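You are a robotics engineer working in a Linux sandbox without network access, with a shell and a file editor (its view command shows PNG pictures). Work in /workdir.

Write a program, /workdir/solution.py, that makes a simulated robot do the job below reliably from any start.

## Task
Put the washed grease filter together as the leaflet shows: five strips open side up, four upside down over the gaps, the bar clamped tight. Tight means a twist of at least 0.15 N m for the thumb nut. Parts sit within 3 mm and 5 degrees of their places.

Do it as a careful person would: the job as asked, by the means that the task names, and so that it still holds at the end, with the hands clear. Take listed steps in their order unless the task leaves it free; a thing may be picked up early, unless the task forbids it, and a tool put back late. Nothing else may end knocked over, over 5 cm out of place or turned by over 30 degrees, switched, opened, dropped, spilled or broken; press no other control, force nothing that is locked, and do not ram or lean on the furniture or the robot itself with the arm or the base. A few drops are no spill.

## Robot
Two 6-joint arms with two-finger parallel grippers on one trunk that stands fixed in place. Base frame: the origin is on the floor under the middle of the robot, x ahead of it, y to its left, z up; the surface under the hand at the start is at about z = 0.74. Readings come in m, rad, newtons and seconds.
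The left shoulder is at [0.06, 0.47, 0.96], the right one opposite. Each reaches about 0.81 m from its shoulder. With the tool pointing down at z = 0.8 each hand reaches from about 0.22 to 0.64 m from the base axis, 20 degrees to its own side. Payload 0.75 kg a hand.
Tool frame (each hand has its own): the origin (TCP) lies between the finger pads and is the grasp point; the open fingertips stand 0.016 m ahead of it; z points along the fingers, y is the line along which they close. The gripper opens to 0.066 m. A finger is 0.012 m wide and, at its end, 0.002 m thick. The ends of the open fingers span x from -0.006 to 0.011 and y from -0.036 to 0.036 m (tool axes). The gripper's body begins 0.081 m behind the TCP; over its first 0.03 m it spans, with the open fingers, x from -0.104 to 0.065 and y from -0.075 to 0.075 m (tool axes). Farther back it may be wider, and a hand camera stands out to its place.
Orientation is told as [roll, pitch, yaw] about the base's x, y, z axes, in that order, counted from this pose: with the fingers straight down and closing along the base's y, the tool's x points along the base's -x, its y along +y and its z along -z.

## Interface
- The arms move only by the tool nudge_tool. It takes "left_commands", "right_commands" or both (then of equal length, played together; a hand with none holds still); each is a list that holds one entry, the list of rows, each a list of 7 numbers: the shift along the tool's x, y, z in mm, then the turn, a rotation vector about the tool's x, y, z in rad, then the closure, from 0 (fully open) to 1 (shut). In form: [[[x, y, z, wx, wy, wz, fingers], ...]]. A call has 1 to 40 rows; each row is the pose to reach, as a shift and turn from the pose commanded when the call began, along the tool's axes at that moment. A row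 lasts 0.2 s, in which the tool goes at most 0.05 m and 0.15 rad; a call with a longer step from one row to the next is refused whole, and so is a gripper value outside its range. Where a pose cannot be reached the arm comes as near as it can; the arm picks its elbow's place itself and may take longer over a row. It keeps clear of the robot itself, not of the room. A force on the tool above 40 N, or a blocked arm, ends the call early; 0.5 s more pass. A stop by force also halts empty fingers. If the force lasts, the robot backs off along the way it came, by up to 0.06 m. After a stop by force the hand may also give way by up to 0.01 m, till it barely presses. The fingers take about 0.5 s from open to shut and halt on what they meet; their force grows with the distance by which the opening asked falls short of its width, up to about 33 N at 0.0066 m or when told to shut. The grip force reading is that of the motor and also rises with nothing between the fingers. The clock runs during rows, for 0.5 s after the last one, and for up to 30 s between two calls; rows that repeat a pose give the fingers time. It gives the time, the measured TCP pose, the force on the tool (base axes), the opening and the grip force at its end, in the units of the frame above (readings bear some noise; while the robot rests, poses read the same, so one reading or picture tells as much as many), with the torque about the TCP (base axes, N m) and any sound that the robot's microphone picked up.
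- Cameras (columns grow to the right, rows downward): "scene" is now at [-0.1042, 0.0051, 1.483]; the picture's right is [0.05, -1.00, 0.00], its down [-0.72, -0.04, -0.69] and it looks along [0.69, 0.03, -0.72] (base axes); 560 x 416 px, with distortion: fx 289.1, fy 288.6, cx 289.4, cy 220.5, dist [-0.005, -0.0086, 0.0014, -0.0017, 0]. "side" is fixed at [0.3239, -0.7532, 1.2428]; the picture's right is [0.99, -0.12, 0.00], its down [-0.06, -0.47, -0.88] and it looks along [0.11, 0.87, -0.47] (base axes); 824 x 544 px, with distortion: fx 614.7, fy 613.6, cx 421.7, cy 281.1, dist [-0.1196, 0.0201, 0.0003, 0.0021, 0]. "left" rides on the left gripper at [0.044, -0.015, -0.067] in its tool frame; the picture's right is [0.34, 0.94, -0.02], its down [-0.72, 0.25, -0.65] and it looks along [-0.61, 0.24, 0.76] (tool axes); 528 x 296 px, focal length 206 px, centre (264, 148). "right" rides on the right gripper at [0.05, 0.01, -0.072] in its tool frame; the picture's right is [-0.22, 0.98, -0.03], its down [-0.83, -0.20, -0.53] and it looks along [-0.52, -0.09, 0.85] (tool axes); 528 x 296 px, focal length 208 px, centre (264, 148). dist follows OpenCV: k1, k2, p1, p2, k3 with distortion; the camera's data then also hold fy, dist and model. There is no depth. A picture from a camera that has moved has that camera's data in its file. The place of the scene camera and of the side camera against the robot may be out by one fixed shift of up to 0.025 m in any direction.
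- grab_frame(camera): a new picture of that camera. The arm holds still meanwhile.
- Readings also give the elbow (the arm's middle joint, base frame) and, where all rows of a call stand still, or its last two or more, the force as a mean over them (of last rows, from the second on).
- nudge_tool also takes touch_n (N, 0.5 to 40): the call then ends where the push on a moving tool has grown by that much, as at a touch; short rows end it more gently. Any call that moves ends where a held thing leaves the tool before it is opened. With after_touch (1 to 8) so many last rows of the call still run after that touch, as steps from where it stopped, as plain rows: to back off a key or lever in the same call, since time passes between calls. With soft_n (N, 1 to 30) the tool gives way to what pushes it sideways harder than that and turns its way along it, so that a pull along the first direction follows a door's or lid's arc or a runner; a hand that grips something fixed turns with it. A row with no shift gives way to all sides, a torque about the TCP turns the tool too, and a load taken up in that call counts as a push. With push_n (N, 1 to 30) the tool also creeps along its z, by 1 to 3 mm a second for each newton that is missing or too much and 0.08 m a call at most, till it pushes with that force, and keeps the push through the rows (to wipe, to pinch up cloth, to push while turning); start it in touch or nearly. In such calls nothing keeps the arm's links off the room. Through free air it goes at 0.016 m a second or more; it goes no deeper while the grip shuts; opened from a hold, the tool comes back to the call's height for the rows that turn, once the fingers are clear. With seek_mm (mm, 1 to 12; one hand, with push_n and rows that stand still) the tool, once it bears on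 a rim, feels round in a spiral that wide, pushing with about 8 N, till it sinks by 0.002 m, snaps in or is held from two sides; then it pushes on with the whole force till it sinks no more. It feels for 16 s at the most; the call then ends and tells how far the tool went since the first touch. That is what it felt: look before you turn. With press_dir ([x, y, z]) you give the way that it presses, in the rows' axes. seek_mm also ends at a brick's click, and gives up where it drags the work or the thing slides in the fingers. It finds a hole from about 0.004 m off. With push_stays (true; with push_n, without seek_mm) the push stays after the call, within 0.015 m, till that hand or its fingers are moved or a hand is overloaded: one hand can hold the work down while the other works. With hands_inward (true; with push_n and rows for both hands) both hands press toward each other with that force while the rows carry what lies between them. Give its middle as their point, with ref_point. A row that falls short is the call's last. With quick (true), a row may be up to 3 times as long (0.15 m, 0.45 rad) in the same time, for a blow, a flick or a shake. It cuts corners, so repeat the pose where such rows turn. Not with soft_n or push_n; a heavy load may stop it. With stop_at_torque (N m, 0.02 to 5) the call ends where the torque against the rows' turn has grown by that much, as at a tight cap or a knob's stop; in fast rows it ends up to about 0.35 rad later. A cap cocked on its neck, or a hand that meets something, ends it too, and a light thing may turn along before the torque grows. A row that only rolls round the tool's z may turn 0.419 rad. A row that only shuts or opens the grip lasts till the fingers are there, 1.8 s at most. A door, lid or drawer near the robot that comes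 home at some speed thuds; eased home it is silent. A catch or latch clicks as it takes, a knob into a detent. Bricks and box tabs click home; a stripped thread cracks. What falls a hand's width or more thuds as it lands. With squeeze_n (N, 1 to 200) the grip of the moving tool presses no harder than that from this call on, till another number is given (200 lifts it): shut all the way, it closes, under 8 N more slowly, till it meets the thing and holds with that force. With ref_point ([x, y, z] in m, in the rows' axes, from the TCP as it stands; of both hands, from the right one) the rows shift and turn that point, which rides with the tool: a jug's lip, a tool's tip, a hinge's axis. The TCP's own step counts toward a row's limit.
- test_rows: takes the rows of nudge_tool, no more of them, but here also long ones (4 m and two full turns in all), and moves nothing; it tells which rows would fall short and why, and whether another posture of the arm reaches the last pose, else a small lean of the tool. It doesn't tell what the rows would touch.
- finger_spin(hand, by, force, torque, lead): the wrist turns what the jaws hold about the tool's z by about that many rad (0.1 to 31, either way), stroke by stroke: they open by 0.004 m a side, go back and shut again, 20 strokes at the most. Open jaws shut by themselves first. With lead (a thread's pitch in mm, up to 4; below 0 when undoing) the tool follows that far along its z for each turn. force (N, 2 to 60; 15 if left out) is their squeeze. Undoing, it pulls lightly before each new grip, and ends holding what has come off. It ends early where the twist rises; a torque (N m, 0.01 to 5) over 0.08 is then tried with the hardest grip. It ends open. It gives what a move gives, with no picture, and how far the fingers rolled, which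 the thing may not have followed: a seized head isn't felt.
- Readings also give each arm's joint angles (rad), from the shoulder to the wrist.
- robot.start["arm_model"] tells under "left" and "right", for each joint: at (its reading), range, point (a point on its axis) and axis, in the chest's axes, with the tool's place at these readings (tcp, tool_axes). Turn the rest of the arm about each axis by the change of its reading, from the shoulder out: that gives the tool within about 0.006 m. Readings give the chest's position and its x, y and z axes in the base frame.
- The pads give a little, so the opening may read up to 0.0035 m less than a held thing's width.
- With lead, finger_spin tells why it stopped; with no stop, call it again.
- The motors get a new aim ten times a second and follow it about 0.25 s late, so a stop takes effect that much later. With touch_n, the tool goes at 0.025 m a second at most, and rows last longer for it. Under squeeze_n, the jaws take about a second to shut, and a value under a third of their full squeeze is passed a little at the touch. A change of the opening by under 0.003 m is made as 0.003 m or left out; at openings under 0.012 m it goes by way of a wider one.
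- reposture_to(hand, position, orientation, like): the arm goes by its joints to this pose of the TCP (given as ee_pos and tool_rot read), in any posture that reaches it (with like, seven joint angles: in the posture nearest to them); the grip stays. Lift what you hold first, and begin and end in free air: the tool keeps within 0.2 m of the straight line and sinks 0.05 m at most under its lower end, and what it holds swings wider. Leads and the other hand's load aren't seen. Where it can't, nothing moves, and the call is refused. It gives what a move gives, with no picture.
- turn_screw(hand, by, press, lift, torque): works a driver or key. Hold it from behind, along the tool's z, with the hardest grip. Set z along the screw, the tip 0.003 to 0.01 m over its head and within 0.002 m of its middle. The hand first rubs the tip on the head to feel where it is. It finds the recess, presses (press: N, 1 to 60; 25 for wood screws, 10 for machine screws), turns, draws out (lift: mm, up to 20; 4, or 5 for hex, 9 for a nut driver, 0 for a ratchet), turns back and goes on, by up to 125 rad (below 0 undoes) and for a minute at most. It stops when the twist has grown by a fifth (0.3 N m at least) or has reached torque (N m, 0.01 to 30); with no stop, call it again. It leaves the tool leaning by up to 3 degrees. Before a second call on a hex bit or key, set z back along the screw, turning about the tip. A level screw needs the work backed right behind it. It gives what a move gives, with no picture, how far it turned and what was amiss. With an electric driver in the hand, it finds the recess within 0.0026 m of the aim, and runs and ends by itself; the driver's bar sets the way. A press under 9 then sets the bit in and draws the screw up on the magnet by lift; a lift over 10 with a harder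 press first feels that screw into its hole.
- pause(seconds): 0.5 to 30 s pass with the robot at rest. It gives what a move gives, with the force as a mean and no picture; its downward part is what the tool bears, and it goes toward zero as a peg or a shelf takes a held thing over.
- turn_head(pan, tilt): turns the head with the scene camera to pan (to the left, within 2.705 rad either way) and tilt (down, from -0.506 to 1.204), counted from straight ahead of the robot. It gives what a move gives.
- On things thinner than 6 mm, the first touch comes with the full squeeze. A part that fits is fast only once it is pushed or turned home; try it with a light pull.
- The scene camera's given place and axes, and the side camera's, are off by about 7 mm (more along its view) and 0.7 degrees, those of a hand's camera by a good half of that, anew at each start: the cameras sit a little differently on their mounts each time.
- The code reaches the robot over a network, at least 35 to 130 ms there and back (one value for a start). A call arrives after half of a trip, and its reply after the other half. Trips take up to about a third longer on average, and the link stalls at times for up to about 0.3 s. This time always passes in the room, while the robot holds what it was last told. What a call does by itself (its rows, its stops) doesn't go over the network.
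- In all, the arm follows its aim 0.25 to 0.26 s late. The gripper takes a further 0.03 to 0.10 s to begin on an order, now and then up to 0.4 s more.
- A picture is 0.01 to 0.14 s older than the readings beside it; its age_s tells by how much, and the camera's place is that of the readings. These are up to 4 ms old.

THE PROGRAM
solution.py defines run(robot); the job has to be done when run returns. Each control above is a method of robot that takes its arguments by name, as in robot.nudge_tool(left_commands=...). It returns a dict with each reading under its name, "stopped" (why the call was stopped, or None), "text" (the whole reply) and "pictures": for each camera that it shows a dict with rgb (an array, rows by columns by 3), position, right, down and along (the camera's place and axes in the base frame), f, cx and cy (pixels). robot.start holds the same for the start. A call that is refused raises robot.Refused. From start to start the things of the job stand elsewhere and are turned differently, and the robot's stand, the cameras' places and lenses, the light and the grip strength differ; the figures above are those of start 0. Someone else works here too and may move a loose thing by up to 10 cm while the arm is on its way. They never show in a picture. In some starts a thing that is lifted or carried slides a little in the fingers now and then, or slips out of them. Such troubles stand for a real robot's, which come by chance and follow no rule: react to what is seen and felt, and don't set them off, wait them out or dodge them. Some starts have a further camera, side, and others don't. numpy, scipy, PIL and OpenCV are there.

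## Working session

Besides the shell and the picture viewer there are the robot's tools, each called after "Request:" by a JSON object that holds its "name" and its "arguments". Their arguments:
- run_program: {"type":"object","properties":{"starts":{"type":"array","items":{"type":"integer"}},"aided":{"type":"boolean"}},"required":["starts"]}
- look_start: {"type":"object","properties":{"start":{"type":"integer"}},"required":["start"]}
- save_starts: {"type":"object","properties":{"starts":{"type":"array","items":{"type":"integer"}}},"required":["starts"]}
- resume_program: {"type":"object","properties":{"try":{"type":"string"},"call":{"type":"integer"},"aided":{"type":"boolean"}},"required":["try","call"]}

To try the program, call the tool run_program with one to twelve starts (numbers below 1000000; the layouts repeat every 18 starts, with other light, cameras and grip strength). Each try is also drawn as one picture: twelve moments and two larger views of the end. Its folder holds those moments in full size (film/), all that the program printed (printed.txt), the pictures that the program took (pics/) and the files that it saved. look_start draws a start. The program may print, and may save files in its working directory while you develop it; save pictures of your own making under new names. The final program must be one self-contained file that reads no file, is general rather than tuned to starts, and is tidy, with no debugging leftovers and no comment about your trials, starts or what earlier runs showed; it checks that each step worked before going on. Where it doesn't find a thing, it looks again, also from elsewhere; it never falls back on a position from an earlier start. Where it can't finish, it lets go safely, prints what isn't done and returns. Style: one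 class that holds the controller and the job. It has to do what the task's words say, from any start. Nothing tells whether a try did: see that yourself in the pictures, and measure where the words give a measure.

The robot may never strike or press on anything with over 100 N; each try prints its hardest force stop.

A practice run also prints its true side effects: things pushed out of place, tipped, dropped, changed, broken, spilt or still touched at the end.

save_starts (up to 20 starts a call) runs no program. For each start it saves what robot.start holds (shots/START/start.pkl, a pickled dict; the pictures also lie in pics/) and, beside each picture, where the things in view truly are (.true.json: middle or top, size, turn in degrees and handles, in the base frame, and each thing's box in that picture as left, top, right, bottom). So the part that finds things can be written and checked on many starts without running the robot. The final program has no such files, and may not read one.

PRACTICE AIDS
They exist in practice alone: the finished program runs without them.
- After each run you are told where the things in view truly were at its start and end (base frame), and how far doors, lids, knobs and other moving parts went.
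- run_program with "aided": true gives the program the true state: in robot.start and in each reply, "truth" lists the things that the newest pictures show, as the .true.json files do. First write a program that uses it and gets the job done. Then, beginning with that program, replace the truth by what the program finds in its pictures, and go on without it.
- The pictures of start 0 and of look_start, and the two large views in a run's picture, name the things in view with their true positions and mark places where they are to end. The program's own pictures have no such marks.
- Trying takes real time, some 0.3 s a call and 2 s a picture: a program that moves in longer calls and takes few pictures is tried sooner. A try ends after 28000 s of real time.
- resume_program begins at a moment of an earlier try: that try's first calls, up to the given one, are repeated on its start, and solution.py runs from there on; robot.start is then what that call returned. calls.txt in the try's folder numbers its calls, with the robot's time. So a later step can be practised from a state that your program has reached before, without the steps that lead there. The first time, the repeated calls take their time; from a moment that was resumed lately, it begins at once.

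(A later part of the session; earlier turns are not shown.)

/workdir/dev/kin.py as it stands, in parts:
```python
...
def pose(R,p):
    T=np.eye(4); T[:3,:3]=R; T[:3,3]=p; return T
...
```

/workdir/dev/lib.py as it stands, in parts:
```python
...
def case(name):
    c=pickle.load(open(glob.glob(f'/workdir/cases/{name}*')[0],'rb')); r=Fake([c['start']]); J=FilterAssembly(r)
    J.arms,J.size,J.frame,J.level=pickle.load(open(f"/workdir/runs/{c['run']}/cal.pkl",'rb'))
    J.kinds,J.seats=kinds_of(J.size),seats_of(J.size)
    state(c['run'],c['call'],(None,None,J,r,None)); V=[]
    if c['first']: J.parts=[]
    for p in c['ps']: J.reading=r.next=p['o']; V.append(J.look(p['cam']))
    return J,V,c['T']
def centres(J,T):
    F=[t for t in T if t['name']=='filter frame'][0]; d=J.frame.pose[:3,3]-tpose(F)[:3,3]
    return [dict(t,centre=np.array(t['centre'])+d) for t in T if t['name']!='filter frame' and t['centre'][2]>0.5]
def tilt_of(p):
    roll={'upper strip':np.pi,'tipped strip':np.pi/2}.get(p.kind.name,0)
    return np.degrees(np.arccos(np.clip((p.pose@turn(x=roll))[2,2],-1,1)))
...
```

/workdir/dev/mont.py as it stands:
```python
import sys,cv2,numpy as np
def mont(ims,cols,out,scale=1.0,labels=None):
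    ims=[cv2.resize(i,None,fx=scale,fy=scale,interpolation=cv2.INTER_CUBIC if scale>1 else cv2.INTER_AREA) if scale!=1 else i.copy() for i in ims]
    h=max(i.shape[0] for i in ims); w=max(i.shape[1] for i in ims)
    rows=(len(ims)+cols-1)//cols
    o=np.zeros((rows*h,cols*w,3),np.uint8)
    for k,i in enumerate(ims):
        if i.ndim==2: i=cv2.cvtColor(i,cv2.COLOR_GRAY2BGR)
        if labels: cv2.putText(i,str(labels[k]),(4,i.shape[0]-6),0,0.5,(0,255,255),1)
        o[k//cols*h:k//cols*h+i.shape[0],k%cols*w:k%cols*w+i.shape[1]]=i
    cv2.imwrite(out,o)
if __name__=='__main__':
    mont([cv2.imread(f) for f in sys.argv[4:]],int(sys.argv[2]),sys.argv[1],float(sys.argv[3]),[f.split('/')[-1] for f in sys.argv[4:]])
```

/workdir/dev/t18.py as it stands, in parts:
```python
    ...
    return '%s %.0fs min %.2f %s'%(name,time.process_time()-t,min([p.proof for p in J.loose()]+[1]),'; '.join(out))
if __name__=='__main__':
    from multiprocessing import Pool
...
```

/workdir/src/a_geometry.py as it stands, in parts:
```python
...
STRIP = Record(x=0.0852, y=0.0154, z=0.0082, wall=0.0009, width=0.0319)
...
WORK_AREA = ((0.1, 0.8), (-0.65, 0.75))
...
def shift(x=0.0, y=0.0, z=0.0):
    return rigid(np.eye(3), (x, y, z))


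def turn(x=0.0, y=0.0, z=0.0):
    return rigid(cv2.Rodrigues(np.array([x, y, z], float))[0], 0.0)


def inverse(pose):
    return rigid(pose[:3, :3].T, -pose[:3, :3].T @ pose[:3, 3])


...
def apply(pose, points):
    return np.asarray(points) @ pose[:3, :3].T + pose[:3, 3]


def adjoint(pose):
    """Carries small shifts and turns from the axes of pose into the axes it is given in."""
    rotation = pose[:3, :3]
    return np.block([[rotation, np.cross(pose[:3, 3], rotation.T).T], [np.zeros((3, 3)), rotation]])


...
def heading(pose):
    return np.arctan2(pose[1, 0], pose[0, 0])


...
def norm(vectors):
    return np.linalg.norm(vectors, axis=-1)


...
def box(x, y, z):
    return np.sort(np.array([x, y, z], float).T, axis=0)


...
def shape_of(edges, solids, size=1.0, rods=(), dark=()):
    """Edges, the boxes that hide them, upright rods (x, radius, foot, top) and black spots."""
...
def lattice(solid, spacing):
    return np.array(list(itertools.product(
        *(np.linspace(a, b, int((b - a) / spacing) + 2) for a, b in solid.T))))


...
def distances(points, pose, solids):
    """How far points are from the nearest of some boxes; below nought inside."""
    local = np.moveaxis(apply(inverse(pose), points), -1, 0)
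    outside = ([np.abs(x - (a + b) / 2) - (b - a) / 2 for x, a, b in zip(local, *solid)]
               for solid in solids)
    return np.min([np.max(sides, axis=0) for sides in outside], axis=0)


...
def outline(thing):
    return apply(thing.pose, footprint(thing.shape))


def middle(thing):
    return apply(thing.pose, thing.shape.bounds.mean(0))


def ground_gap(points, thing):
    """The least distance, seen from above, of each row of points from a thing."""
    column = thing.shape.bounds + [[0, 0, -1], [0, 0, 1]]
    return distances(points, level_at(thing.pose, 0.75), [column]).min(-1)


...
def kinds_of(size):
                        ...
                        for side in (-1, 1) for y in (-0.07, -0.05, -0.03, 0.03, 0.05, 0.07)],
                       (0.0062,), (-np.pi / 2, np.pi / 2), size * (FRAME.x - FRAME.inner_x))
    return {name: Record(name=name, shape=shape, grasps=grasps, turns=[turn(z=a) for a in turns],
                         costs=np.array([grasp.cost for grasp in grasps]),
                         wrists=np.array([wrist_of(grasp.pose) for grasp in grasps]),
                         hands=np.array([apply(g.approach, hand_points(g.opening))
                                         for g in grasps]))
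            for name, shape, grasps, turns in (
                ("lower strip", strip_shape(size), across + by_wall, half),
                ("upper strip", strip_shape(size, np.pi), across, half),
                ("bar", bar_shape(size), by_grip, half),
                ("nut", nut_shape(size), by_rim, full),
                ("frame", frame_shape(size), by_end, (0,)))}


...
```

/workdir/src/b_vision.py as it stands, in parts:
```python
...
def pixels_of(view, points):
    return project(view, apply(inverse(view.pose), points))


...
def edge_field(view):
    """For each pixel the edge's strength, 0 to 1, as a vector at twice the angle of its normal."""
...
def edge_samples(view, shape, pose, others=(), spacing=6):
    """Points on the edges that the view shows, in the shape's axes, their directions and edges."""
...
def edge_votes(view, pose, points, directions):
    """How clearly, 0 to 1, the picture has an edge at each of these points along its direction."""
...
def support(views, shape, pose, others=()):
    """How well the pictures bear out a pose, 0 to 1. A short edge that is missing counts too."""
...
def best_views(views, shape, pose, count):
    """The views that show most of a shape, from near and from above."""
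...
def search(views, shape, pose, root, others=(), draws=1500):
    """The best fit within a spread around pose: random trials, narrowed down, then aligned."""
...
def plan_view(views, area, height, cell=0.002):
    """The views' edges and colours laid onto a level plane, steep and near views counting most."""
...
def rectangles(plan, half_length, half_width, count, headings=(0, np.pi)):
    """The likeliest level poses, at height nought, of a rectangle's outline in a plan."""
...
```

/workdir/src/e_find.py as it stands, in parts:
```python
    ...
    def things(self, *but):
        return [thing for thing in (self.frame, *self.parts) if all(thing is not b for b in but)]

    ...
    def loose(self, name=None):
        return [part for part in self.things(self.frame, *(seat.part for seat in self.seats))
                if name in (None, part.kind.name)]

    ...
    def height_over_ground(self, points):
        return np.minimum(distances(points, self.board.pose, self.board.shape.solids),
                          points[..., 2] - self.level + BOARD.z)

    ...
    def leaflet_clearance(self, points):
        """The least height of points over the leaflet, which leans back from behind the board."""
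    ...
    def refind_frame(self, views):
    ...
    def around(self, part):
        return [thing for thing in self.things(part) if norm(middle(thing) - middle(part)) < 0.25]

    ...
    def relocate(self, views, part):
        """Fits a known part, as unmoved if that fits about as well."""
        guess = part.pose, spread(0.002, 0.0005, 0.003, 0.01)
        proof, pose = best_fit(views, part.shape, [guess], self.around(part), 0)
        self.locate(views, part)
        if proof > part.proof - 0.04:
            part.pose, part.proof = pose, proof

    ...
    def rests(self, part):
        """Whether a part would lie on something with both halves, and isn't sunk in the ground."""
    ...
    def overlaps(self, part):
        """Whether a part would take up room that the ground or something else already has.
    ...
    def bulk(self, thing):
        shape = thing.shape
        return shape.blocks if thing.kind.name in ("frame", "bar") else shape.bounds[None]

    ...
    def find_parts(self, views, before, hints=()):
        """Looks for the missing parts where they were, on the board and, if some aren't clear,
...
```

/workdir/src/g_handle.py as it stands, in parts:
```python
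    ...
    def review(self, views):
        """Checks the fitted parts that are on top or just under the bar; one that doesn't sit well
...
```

View /workdir/v/a.png

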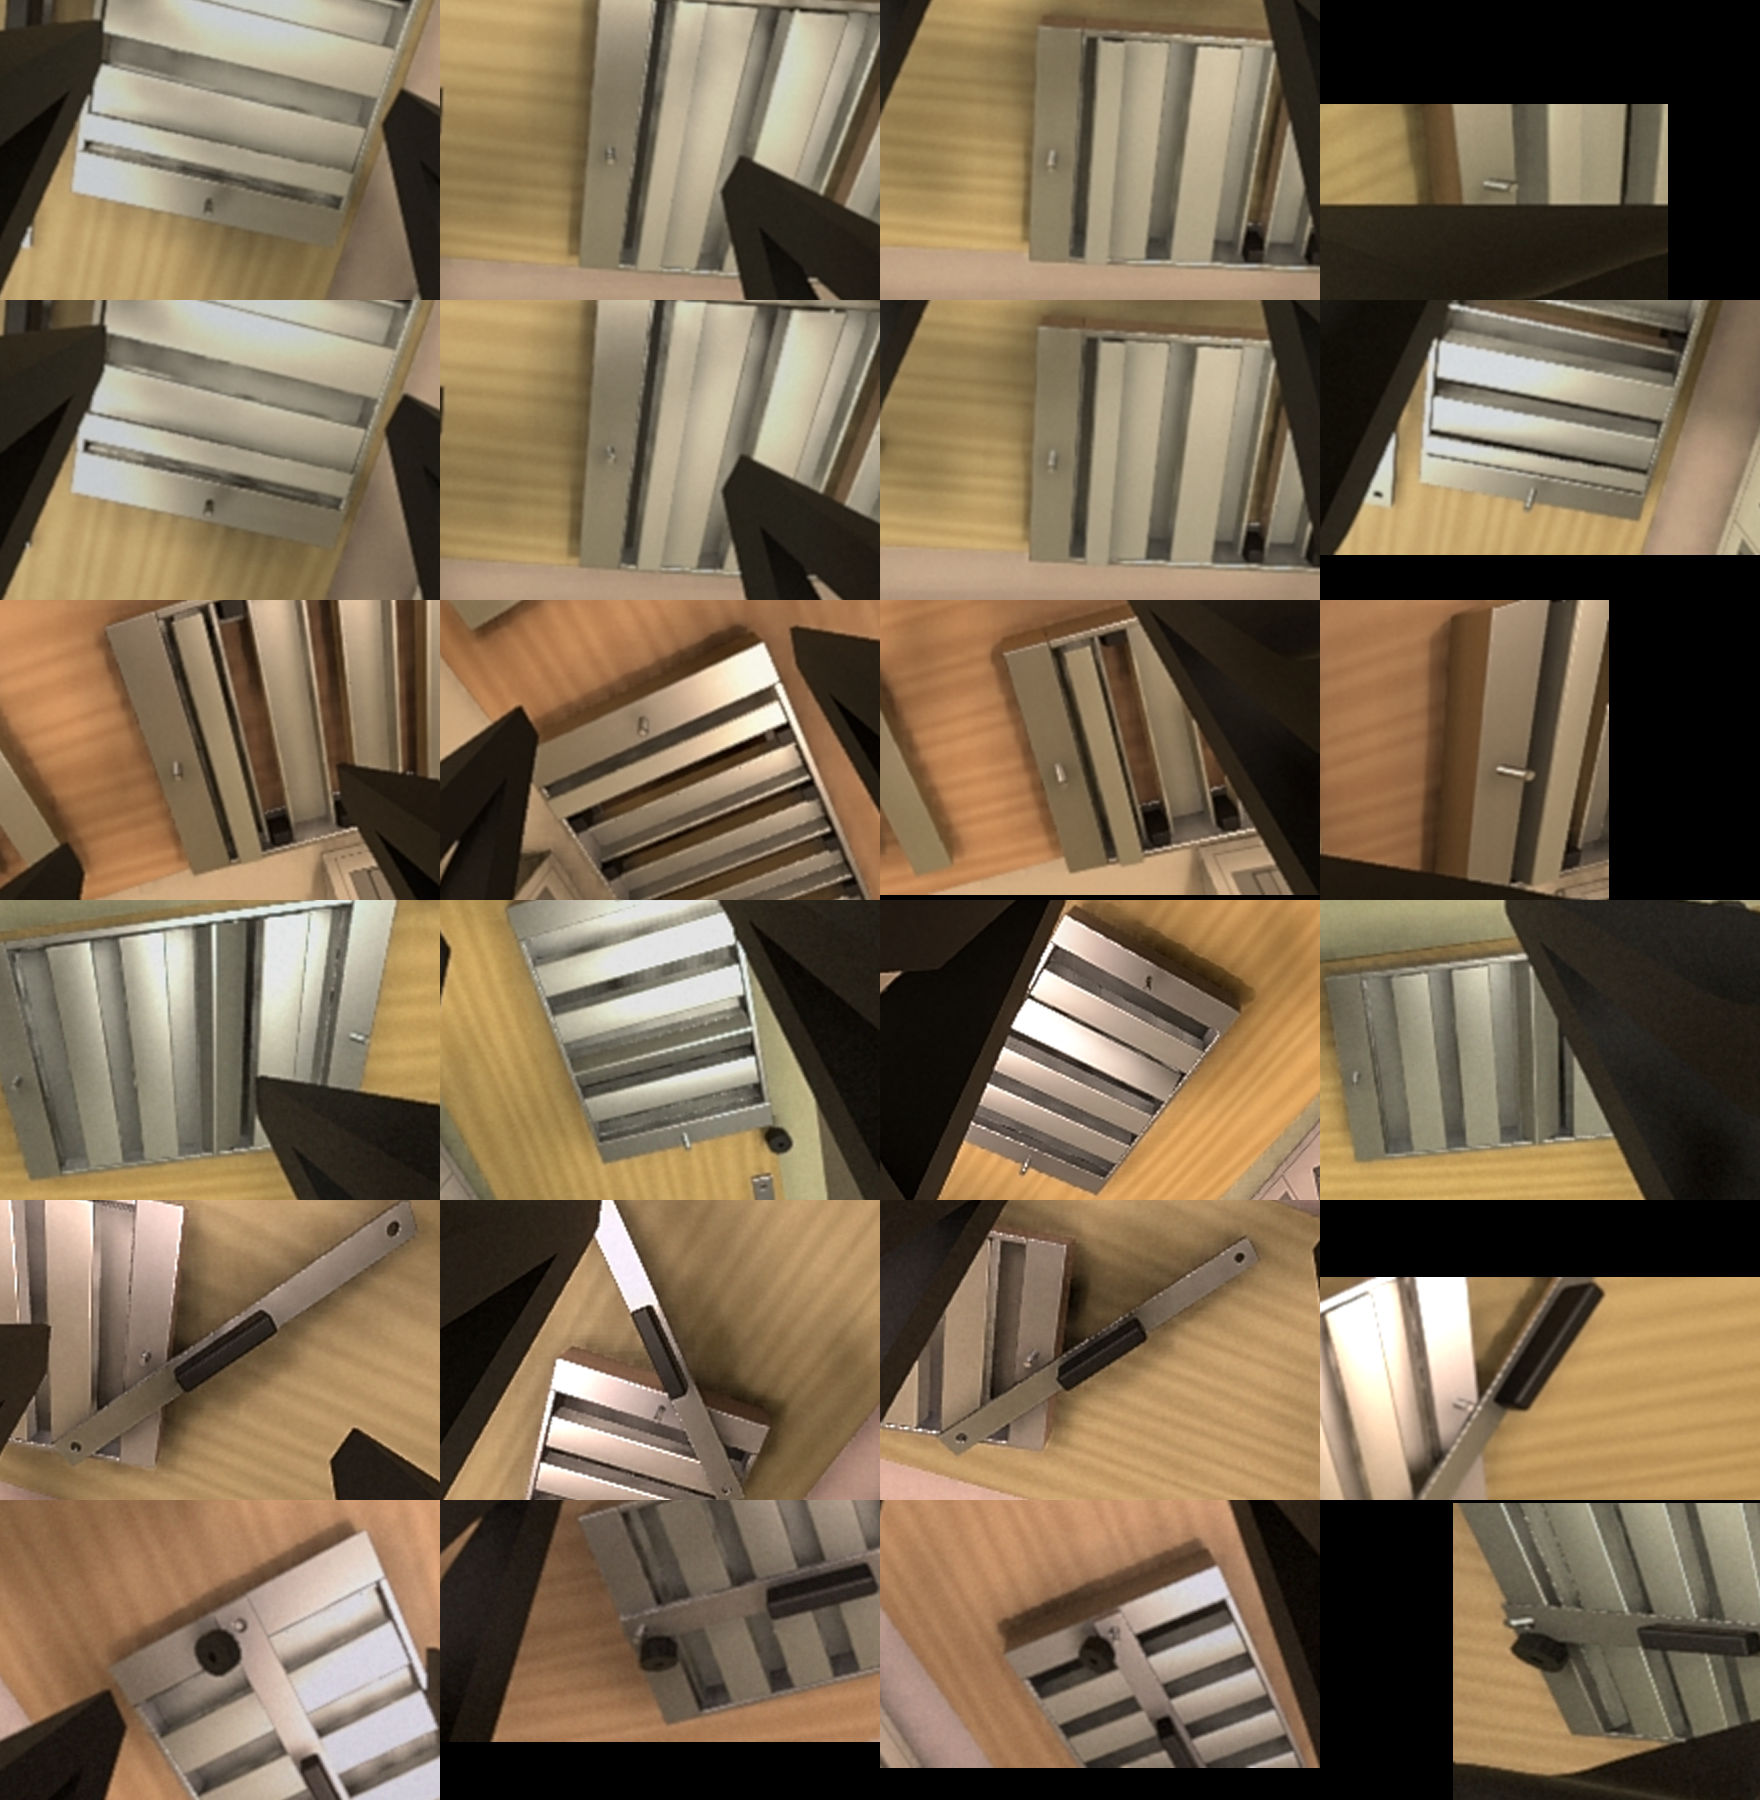

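```bash
cd /workdir/dev && export OMP_NUM_THREADS=1 && cat > t20.py <<'E'
from lib import *
import lib; lib.DEBUG=lambda *a,**k:None
def full(size, roll):
    x, y, z, wall = STRIP.x, STRIP.y, STRIP.z, STRIP.wall
    edges, solids = [], [box((-x, x), (-y, y), (-z, wall - z))]
    for side in (-1, 1):
        solids.append(box((-x, x), (side * y, side * (y - wall)), (-z, z)))
        edges += [((-x, side * b, c), (x, side * b, c)) for b, c in ((y, z), (y, -z), (y - wall, wall - z))]
        end = [(side * x, *corner) for corner in ((-y, z), (-y, -z), (y, -z), (y, z))]
        edges += zip(end, end[1:])
    edges, solids = apply(turn(x=roll), edges), np.sort(apply(turn(x=roll), solids), axis=1)
    foot = (0, 0, edges[..., 2].min())
    return shape_of(edges - foot, solids - foot, size)
def clutter(views, shape, pose, others):
    vals=[]
    for view in views:
        P=edge_samples(view,shape,pose,(),2)[0]
        if len(P)<10: continue
        px=np.int32(np.rint(pixels_of(view,apply(pose,P))))
        m=np.zeros_like(view.free); hull=cv2.convexHull(px); cv2.fillConvexPoly(m,hull,1); m[px[:,1],px[:,0]]=0
        m=cv2.erode(m*view.free,np.ones((5,5)))
        vals.extend(norm(edge_field(view)[m>0]))
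    return np.mean(vals) if vals else 0
def one(name):
    J,V,T=case(name); t=time.process_time(); S=V[:30]
    J.refind_frame(S); J.review(best_views(S,J.frame.shape,J.frame.pose,5)); before=J.loose()
    found=[]; c=J.candidates
    def cc(*a):
        r=c(*a); found.extend(r); return r
    J.candidates=cc; J.find_parts(S,before)
    J.parts=[p for p in J.parts if any(s.part is p for s in J.seats) or (p.proof>0.66 and np.ptp([*outline(p)[:,2],J.level])<0.003)]
    pool=sorted([p for p in found if 'strip' in p.kind.name and all(norm(middle(p)-middle(q))>0.02 for q in J.loose())],key=lambda p:-p.proof); seeds=[]
    for p in pool:
        if all(norm(middle(p)-middle(q))>0.015 for q in seeds) and len(seeds)<8: seeds.append(p)
    TT=[q for q in centres(J,T) if q['name'][-3:]=='rip' and all(norm(middle(p)-q['centre'])>0.005 or abs(tilt_of(p)-q['tilt'])>10 for p in J.parts)]
    shapes=[full(J.size,k*np.pi/2) for k in range(4)]; out=[]; t=time.process_time()
    for p in seeds:
        near=best_views(S,p.shape,p.pose,4)
        for k in range(12):
            sh=shapes[(k+1)//3%4]; res=((k+1)%3-1)*np.pi/6
            base=shift(*middle(p))@turn(z=heading(p.pose))@turn(y=-np.arcsin(p.pose[2,0]))
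            down=shift(z=-sh.bounds[1,2]/2); root=adjoint(inverse(down))@np.diag([0.008,0.009,0.009,0.15,0.05,0.02])
            q=Record(kind=J.kinds['upper strip'],shape=sh,pose=base@turn(x=res)@down); o=J.around(q)
            q.pose=search(near,sh,q.pose,root,o).pose; q.proof=support(near,sh,q.pose,o); q.cl=clutter(near,sh,q.pose,o)
            q.tilt=np.degrees(np.arccos((q.pose@turn(x=(k+1)//3*np.pi/2))[2,2])); tr=min(TT,key=lambda t:norm(t['centre']-middle(q)))
            q.e=(middle(q)-tr['centre'])*1000; q.tt=tr['tilt']; q.ok=norm(q.e)<5 and abs(q.tilt-q.tt)<10; q.rest=J.rests(q); q.over=J.overlaps(q); out.append(q)
    s='%s %.0fs seeds %s\n'%(name,time.process_time()-t,[int(1000*min(norm(t['centre']-middle(p)) for t in TT)) for p in seeds])
    out.sort(key=lambda q:-q.proof)
    for q in [q for q in out if q.ok][:2]+[q for q in out if not q.ok][:5]: s+='   %s %.2f cl %.2f e%s %.0f/%d rest %d over %d\n'%('OK ' if q.ok else '   ',q.proof,q.cl,q.e.round(),q.tilt,q.tt,q.rest,q.over)
    return s+'   n ok %d'%sum(q.ok for q in out)
if __name__=='__main__':
    from multiprocessing import Pool
    for s in Pool(2).imap(one,sys.argv[1:]): print(s,flush=True)
E
python3 t20.py 027_10_0641 027_10_0802 027_12_0612 027_3_1062 027_3_1394 027_2_0681 027_3_0952 027_11_0343 027_13_0310
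```

```text
027_10_0641 11s seeds [32, 222, 70, 20, 139, 165, 193, 110]
   OK  0.81 cl 0.20 e[-1.  1. -1.] 90/90 rest 1 over 1
   OK  0.78 cl 0.28 e[-1.  1. -1.] 90/90 rest 1 over 1
       0.95 cl 0.38 e[-28. 166. -30.] 27/90 rest 0 over 1
       0.94 cl 0.28 e[-20. 113. -17.] 73/90 rest 0 over 1
       0.91 cl 0.27 e[-30. 164. -17.] 87/90 rest 0 over 1
       0.91 cl 0.22 e[-33. 189. -16.] 1/90 rest 1 over 1
       0.90 cl 0.22 e[-32. 189. -17.] 1/90 rest 0 over 1
   n ok 2
027_10_0802 10s seeds [223, 70, 53, 47, 32, 192, 141, 94]
       0.93 cl 0.37 e[-18. 117. -17.] 89/90 rest 0 over 1
       0.92 cl 0.29 e[-23. 167. -16.] 90/90 rest 0 over 1
       0.92 cl 0.37 e[-18. 116. -17.] 83/90 rest 0 over 1
       0.91 cl 0.37 e[-18. 118. -17.] 91/90 rest 0 over 1
       0.91 cl 0.29 e[-23. 167. -16.] 90/90 rest 0 over 1
   n ok 0
027_12_0612 10s seeds [234, 32, 97, 53, 3, 195, 18, 151]
   OK  0.79 cl 0.17 e[-2.  0.  1.] 90/90 rest 1 over 1
   OK  0.78 cl 0.17 e[-2.  0.  1.] 90/90 rest 1 over 1
       0.96 cl 0.41 e[  4. 126. -17.] 92/90 rest 0 over 1
       0.95 cl 0.26 e[  1. 150. -12.] 3/90 rest 1 over 1
       0.93 cl 0.27 e[  4. 150. -12.] 5/90 rest 1 over 1
       0.93 cl 0.36 e[  2. 175. -17.] 93/90 rest 0 over 1
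       0.92 cl 0.50 e[ -2.  76. -17.] 91/90 rest 0 over 1
   n ok 9
027_3_1062 10s seeds [88, 143, 44, 94, 52, 34, 95, 37]
       0.91 cl 0.48 e[ -7. -62. -11.] 65/150 rest 0 over 1
       0.90 cl 0.24 e[ -5. -49.  -3.] 178/150 rest 1 over 1
       0.87 cl 0.39 e[ -6. -48. -13.] 143/150 rest 0 over 1
       0.86 cl 0.15 e[16. 87. -2.] 178/150 rest 1 over 1
       0.85 cl 0.57 e[  5.  39. -15.] 123/150 rest 0 over 1
   n ok 0
027_3_1394 10s seeds [142, 97, 3, 4, 53, 95, 22, 60]
   OK  0.77 cl 0.22 e[-0. -0. -1.] 151/150 rest 1 over 0
   OK  0.73 cl 0.17 e[-0. -1. -1.] 155/152 rest 1 over 0
       0.90 cl 0.40 e[ -3. -22.  -0.] 179/152 rest 1 over 1
       0.90 cl 0.35 e[  1.  54. -13.] 118/150 rest 0 over 1
       0.87 cl 0.29 e[ -2. -49.  -1.] 177/152 rest 1 over 1
       0.86 cl 0.26 e[ -7. -94.  -1.] 174/152 rest 1 over 1
       0.85 cl 0.45 e[  -7. -106.   -8.] 62/152 rest 0 over 1
   n ok 4
027_2_0681 9s seeds [142, 181, 317, 2, 216, 295, 205, 235]
   OK  0.76 cl 0.22 e[-0.  1. -3.] 163/161 rest 1 over 0
   OK  0.76 cl 0.22 e[-1.  1. -3.] 163/161 rest 1 over 0
       0.91 cl 0.39 e[ 79. 259. -24.] 86/161 rest 0 over 1
       0.87 cl 0.47 e[ 83. 133. -15.] 33/161 rest 1 over 1
       0.83 cl 0.41 e[ 85. 192. -17.] 58/161 rest 0 over 1
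       0.82 cl 0.46 e[ 78. 259. -11.] 91/161 rest 1 over 0
       0.81 cl 0.51 e[ 77. 259. -11.] 90/161 rest 1 over 0
   n ok 3
027_3_0952 9s seeds [50, 131, 219, 0, 174, 269, 154, 91]
   OK  0.74 cl 0.25 e[-0.  1. -1.] 163/162 rest 1 over 0
   OK  0.73 cl 0.24 e[-0.  1. -1.] 162/162 rest 1 over 0
       0.87 cl 0.42 e[ -3. 156. -24.] 11/162 rest 0 over 1
       0.85 cl 0.53 e[ -1. 176. -21.] 97/162 rest 0 over 1
       0.85 cl 0.55 e[ -1. 176. -21.] 85/162 rest 0 over 1
       0.80 cl 0.43 e[-13. 112. -13.] 81/162 rest 1 over 1
       0.80 cl 0.33 e[ -6. 133.  -9.] 174/162 rest 1 over 1
   n ok 3
027_11_0343 10s seeds [371, 111, 373, 161, 189, 339, 291, 239]
       0.96 cl 0.45 e[ 49. 213.  -4.] 86/0 rest 0 over 1
       0.96 cl 0.45 e[ 46. 164.  -4.] 92/0 rest 0 over 1
       0.96 cl 0.40 e[ 50. 213.  -4.] 93/0 rest 0 over 1
       0.95 cl 0.45 e[ 47. 164.  -4.] 93/0 rest 0 over 1
       0.95 cl 0.49 e[ 47. 164.  -4.] 87/0 rest 0 over 1
   n ok 0
027_13_0310 10s seeds [256, 509, 428, 473, 449, 380, 334, 305]
       0.95 cl 0.40 e[ 79. 301.  -3.] 83/0 rest 0 over 1
       0.95 cl 0.40 e[ 79. 301.  -3.] 85/0 rest 0 over 1
       0.94 cl 0.49 e[116. 446.  -0.] 67/0 rest 0 over 1
       0.93 cl 0.32 e[ 94. 350.  -3.] 82/0 rest 0 over 1
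       0.93 cl 0.33 e[106. 396.  -6.] 83/0 rest 0 over 1
   n ok 0
```

```bash
cd /workdir/dev && export OMP_NUM_THREADS=1 && cat > t21.py <<'E'
from t20 import *
def unexplained(view, things):
    field=edge_field(view); mask=np.ones_like(view.free)
    for th in things:
        P=edge_samples(view,th.shape,th.pose,[o for o in things if o is not th and norm(middle(o)-middle(th))<0.25],1.5)[0]
        px=np.int32(np.rint(pixels_of(view,apply(th.pose,P)))); mask[px[:,1],px[:,0]]=0
    return Record(**{**vars(view),'field':field*cv2.erode(mask,np.ones((3,3)))[...,None],'raw':view})
def novelty(views,shape,pose,others):
    v=[0]
    for view in views:
        P,D,_=edge_samples(view,shape,pose,others,4)
        if len(P): v.extend(edge_votes(view,pose,P,D))
    return np.mean(v)
def over(J,part):
    core = apply(part.pose, lattice(part.shape.bounds + [[0.003], [-0.003]], 0.006))
    return (J.height_over_ground(core) < -0.002).mean() > 0.1 or any((distances(core, th.pose, J.bulk(th)) < 0).mean() > (0.55 if th.kind.name=='lower strip' else 0.1) for th in J.things(part))
def one(name):
    J,V,T=case(name); t=time.process_time(); S=V[:26]
    J.refind_frame(S); J.review(best_views(S,J.frame.shape,J.frame.pose,5)); before=J.loose()
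    for p in before: J.relocate(best_views(S,p.shape,p.pose,4),p)
    J.parts=[p for p in J.parts if any(s.part is p for s in J.seats) or (p.proof>0.66 and np.ptp([*outline(p)[:,2],J.level])<0.003)]
    t=time.process_time(); R=[unexplained(v,J.things()) for v in S]; t1=time.process_time()-t
    pool=[]
    for lift in (0,0.014,0.028):
        plan=plan_view(R,WORK_AREA,J.level+lift+0.014)
        for w in (STRIP.y,STRIP.z): pool+=[(k,shift(z=J.level+lift+0.014-0.0236+w)@p) for k,p in enumerate(rectangles(plan,J.size*STRIP.x,J.size*w,30))]
    pool=[p for k,p in sorted(pool,key=lambda e:e[0]) if J.leaflet_clearance(p[None,:3,3])>0 and ground_gap(p[None,:3,3],J.board)<0.15]
    TT=[q for q in centres(J,T) if q['name'][-3:]=='rip' and all(norm(middle(p)-q['centre'])>0.005 or abs(tilt_of(p)-q['tilt'])>10 for p in J.parts)]
    seeds=[]
    for p in pool:
        if all(norm((inverse(q)@p)[:3,3]*(0.4,1,1))>0.012 for q in seeds) and len(seeds)<12: seeds.append(p)
    shapes=[full(J.size,k*np.pi/2) for k in range(4)]; out=[]; t=time.process_time()
    for base in seeds:
        near=best_views(R,shapes[0],base,4); raw=[v.raw for v in near]
        for k in range(12):
            sh=shapes[(k+1)//3%4]; res=((k+1)%3-1)*np.pi/6
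            down=shift(z=-sh.bounds[1,2]/2); root=adjoint(inverse(down))@np.diag([0.012,0.007,0.007,0.15,0.07,0.025])
            q=Record(kind=J.kinds['upper strip'],shape=sh,pose=base@turn(x=res)@down); o=J.around(q)
            q.pose=search(near,sh,q.pose,root,o).pose; q.proof=support(raw,sh,q.pose,o); q.cl=clutter(raw,sh,q.pose,o); q.nov=novelty(near,sh,q.pose,o)
            q.tilt=np.degrees(np.arccos((q.pose@turn(x=(k+1)//3*np.pi/2))[2,2])); tr=min(TT,key=lambda t:norm(t['centre']-middle(q)))
            q.e=(middle(q)-tr['centre'])*1000; q.tt=tr['tilt']; q.ok=norm(q.e)<5 and abs(q.tilt-q.tt)<10; q.rest=J.rests(q); q.over=over(J,q); out.append(q)
    s='%s %.0fs %.0fs seeds %s\n'%(name,t1,time.process_time()-t,[int(1000*min(norm(t['centre']-p[:3,3]) for t in TT)) for p in seeds])
    out.sort(key=lambda q:-q.proof)
    for q in [q for q in out if q.ok][:2]+[q for q in out if not q.ok and not q.over][:5]: s+='   %s %.2f cl %.2f nov %.2f e%s %.0f/%d rest %d over %d\n'%('OK ' if q.ok else '   ',q.proof,q.cl,q.nov,q.e.round(),q.tilt,q.tt,q.rest,q.over)
    v=best_views(R,shapes[0],shift(*TT[0]['centre']),3); cv2.imwrite('/tmp/r_%s.png'%name,np.vstack([np.hstack([norm(w.field)*255 for w in v]),np.hstack([norm(w.raw.field)*255 for w in v])]))
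    return s+'   n ok %d'%sum(q.ok for q in out)
if __name__=='__main__':
    from multiprocessing import Pool
    for s in Pool(2).imap(one,sys.argv[1:]): print(s,flush=True)
E
python3 t21.py 027_10_0641 027_10_0802 027_12_0612 027_3_1062 027_3_1394 027_2_0681 027_3_0952 027_11_0343 027_13_0310; python3 -c "
import cv2,numpy as np
cv2.imwrite('/workdir/v/a.png',np.vstack([cv2.imread('/tmp/r_%s.png'%n) for n in ('027_10_0802','027_3_1062')]))"
```

```text
027_10_0641 1s 15s seeds [271, 243, 220, 418, 227, 453, 212, 205, 389, 375, 209, 15]
       0.47 cl 0.11 nov 0.65 e[-226.   62.  -20.] 15/90 rest 1 over 0
       0.45 cl 0.10 nov 0.63 e[-224.   48.  -21.] 13/90 rest 1 over 0
       0.45 cl 0.09 nov 0.60 e[-215.    8.   -5.] 13/90 rest 0 over 0
       0.45 cl 0.11 nov 0.59 e[-218.   28.   -4.] 13/90 rest 0 over 0
       0.45 cl 0.14 nov 0.59 e[-213.   53.   30.] 6/90 rest 0 over 0
   n ok 0
027_10_0802 0s 16s seeds [3, 12, 206, 407, 257, 213, 205, 226, 209, 15, 215, 264]
   OK  0.79 cl 0.27 nov 0.86 e[-1.  1. -1.] 178/180 rest 1 over 0
   OK  0.79 cl 0.27 nov 0.86 e[-1.  1. -1.] 179/180 rest 1 over 0
       0.62 cl 0.30 nov 0.73 e[-1.  1. -1.] 4/180 rest 1 over 0
       0.62 cl 0.30 nov 0.73 e[-1.  1. -1.] 4/180 rest 1 over 0
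       0.58 cl 0.28 nov 0.65 e[ 0. -2.  3.] 26/180 rest 1 over 0
       0.57 cl 0.29 nov 0.64 e[ 1. -2.  4.] 26/180 rest 1 over 0
       0.56 cl 0.28 nov 0.64 e[ 1. -2.  3.] 25/180 rest 1 over 0
   n ok 7
027_12_0612 0s 16s seeds [250, 599, 278, 26, 250, 599, 7, 660, 13, 227, 635, 282]
   OK  0.76 cl 0.23 nov 0.64 e[-1.  1. -0.] 89/90 rest 1 over 0
   OK  0.76 cl 0.23 nov 0.64 e[-1.  1. -0.] 89/90 rest 1 over 0
       0.75 cl 0.20 nov 0.55 e[-1.  4. -1.] 79/90 rest 1 over 0
       0.73 cl 0.41 nov 0.64 e[-4.  0. -0.] 31/90 rest 1 over 0
       0.72 cl 0.41 nov 0.65 e[-4.  0.  0.] 31/90 rest 1 over 0
       0.69 cl 0.30 nov 0.45 e[-0. -5. -2.] 71/90 rest 1 over 0
       0.69 cl 0.57 nov 0.25 e[-3. -0. -3.] 178/90 rest 1 over 0
   n ok 10
027_3_1062 0s 17s seeds [12, 243, 193, 230, 189, 251, 214, 258, 221, 228, 217, 215]
       0.67 cl 0.46 nov 0.48 e[-11.  11.  -3.] 3/150 rest 1 over 0
       0.65 cl 0.40 nov 0.46 e[-5.  3. 17.] 108/150 rest 1 over 0
       0.64 cl 0.34 nov 0.79 e[232.  24. -23.] 29/150 rest 0 over 0
       0.62 cl 0.55 nov 0.38 e[-4. 10. -2.] 124/150 rest 1 over 0
       0.61 cl 0.44 nov 0.50 e[-10.   1.  18.] 100/150 rest 1 over 0
   n ok 0
027_3_1394 0s 16s seeds [246, 12, 191, 222, 206, 219, 229, 262, 216, 319, 206, 194]
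   OK  0.75 cl 0.20 nov 0.39 e[-0. -1.  0.] 153/152 rest 1 over 0
   OK  0.74 cl 0.22 nov 0.42 e[-0. -1.  1.] 158/152 rest 1 over 0
       0.67 cl 0.28 nov 0.42 e[-1.  7.  9.] 63/152 rest 1 over 0
       0.65 cl 0.29 nov 0.45 e[-7.  7. 10.] 119/152 rest 1 over 0
       0.62 cl 0.22 nov 0.45 e[-2.  0.  7.] 98/152 rest 1 over 0
       0.61 cl 0.21 nov 0.77 e[ 202. -152.   19.] 19/152 rest 0 over 0
       0.60 cl 0.27 nov 0.80 e[230. -30. -23.] 24/152 rest 0 over 0
   n ok 2
027_2_0681 0s 19s seeds [8, 591, 196, 180, 7, 30, 207, 227, 31, 181, 367, 180]
   OK  0.77 cl 0.23 nov 0.80 e[-0.  1. -2.] 163/161 rest 1 over 0
   OK  0.74 cl 0.25 nov 0.78 e[-0.  1. -2.] 162/161 rest 1 over 0
       0.71 cl 0.28 nov 0.72 e[ 1.  1. -2.] 15/161 rest 1 over 0
       0.70 cl 0.28 nov 0.72 e[ 1.  1. -2.] 15/161 rest 1 over 0
       0.70 cl 0.28 nov 0.72 e[ 1.  1. -2.] 15/161 rest 1 over 0
       0.70 cl 0.28 nov 0.71 e[ 1.  1. -2.] 15/161 rest 1 over 0
       0.59 cl 0.28 nov 0.64 e[-3.  5. -3.] 89/161 rest 1 over 0
   n ok 8
027_3_0952 0s 17s seeds [6, 200, 8, 326, 285, 347, 310, 267, 252, 21, 199, 337]
   OK  0.71 cl 0.37 nov 0.74 e[ 0.  1. -2.] 165/162 rest 1 over 0
   OK  0.71 cl 0.38 nov 0.72 e[ 0.  2. -0.] 157/162 rest 1 over 0
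       0.64 cl 0.38 nov 0.65 e[ 2.  1. -2.] 13/162 rest 1 over 0
       0.63 cl 0.39 nov 0.60 e[-0.  5. -4.] 94/162 rest 0 over 0
       0.63 cl 0.39 nov 0.59 e[-0.  5. -4.] 93/162 rest 0 over 0
       0.61 cl 0.36 nov 0.60 e[ 0. -0.  4.] 4/162 rest 1 over 0
       0.59 cl 0.42 nov 0.60 e[ 2.  2. -2.] 20/162 rest 1 over 0
   n ok 7
027_11_0343 0s 16s seeds [483, 179, 478, 178, 6, 188, 205, 304, 203, 618, 209, 321]
   OK  0.63 cl 0.28 nov 0.11 e[ 2. -1. -3.] 5/0 rest 1 over 1
       0.57 cl 0.09 nov 0.73 e[-254.  165.   28.] 18/0 rest 0 over 0
       0.57 cl 0.19 nov 0.73 e[-116.  462.  -11.] 5/0 rest 1 over 0
       0.56 cl 0.19 nov 0.75 e[-115.  461.  -15.] 3/0 rest 0 over 0
       0.54 cl 0.18 nov 0.75 e[-115.  470.  -12.] 4/0 rest 1 over 0
       0.54 cl 0.19 nov 0.72 e[-116.  462.  -11.] 5/0 rest 1 over 0
   n ok 1
027_13_0310 0s 15s seeds [2, 267, 262, 43, 12, 28, 274, 204, 266, 320, 308, 225]
   OK  0.88 cl 0.40 nov 0.91 e[ 1. -1. -1.] 1/0 rest 1 over 0
   OK  0.84 cl 0.39 nov 0.88 e[ 1. -1.  1.] 3/0 rest 1 over 0
       0.87 cl 0.46 nov 0.89 e[ 1. -0.  4.] 12/0 rest 1 over 0
       0.86 cl 0.46 nov 0.89 e[ 1. -0.  4.] 11/0 rest 1 over 0
       0.85 cl 0.46 nov 0.88 e[ 1. -0.  4.] 12/0 rest 1 over 0
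       0.84 cl 0.46 nov 0.88 e[ 1. -0.  4.] 14/0 rest 1 over 0
       0.84 cl 0.46 nov 0.87 e[ 1. -0.  4.] 14/0 rest 1 over 0
   n ok 6[ WARN:0@33.191] global loadsave.cpp:1063 imwrite_ Unsupported depth image for selected encoder is fallbacked to CV_8U.
[ WARN:0@34.563] global loadsave.cpp:1063 imwrite_ Unsupported depth image for selected encoder is fallbacked to CV_8U.
```

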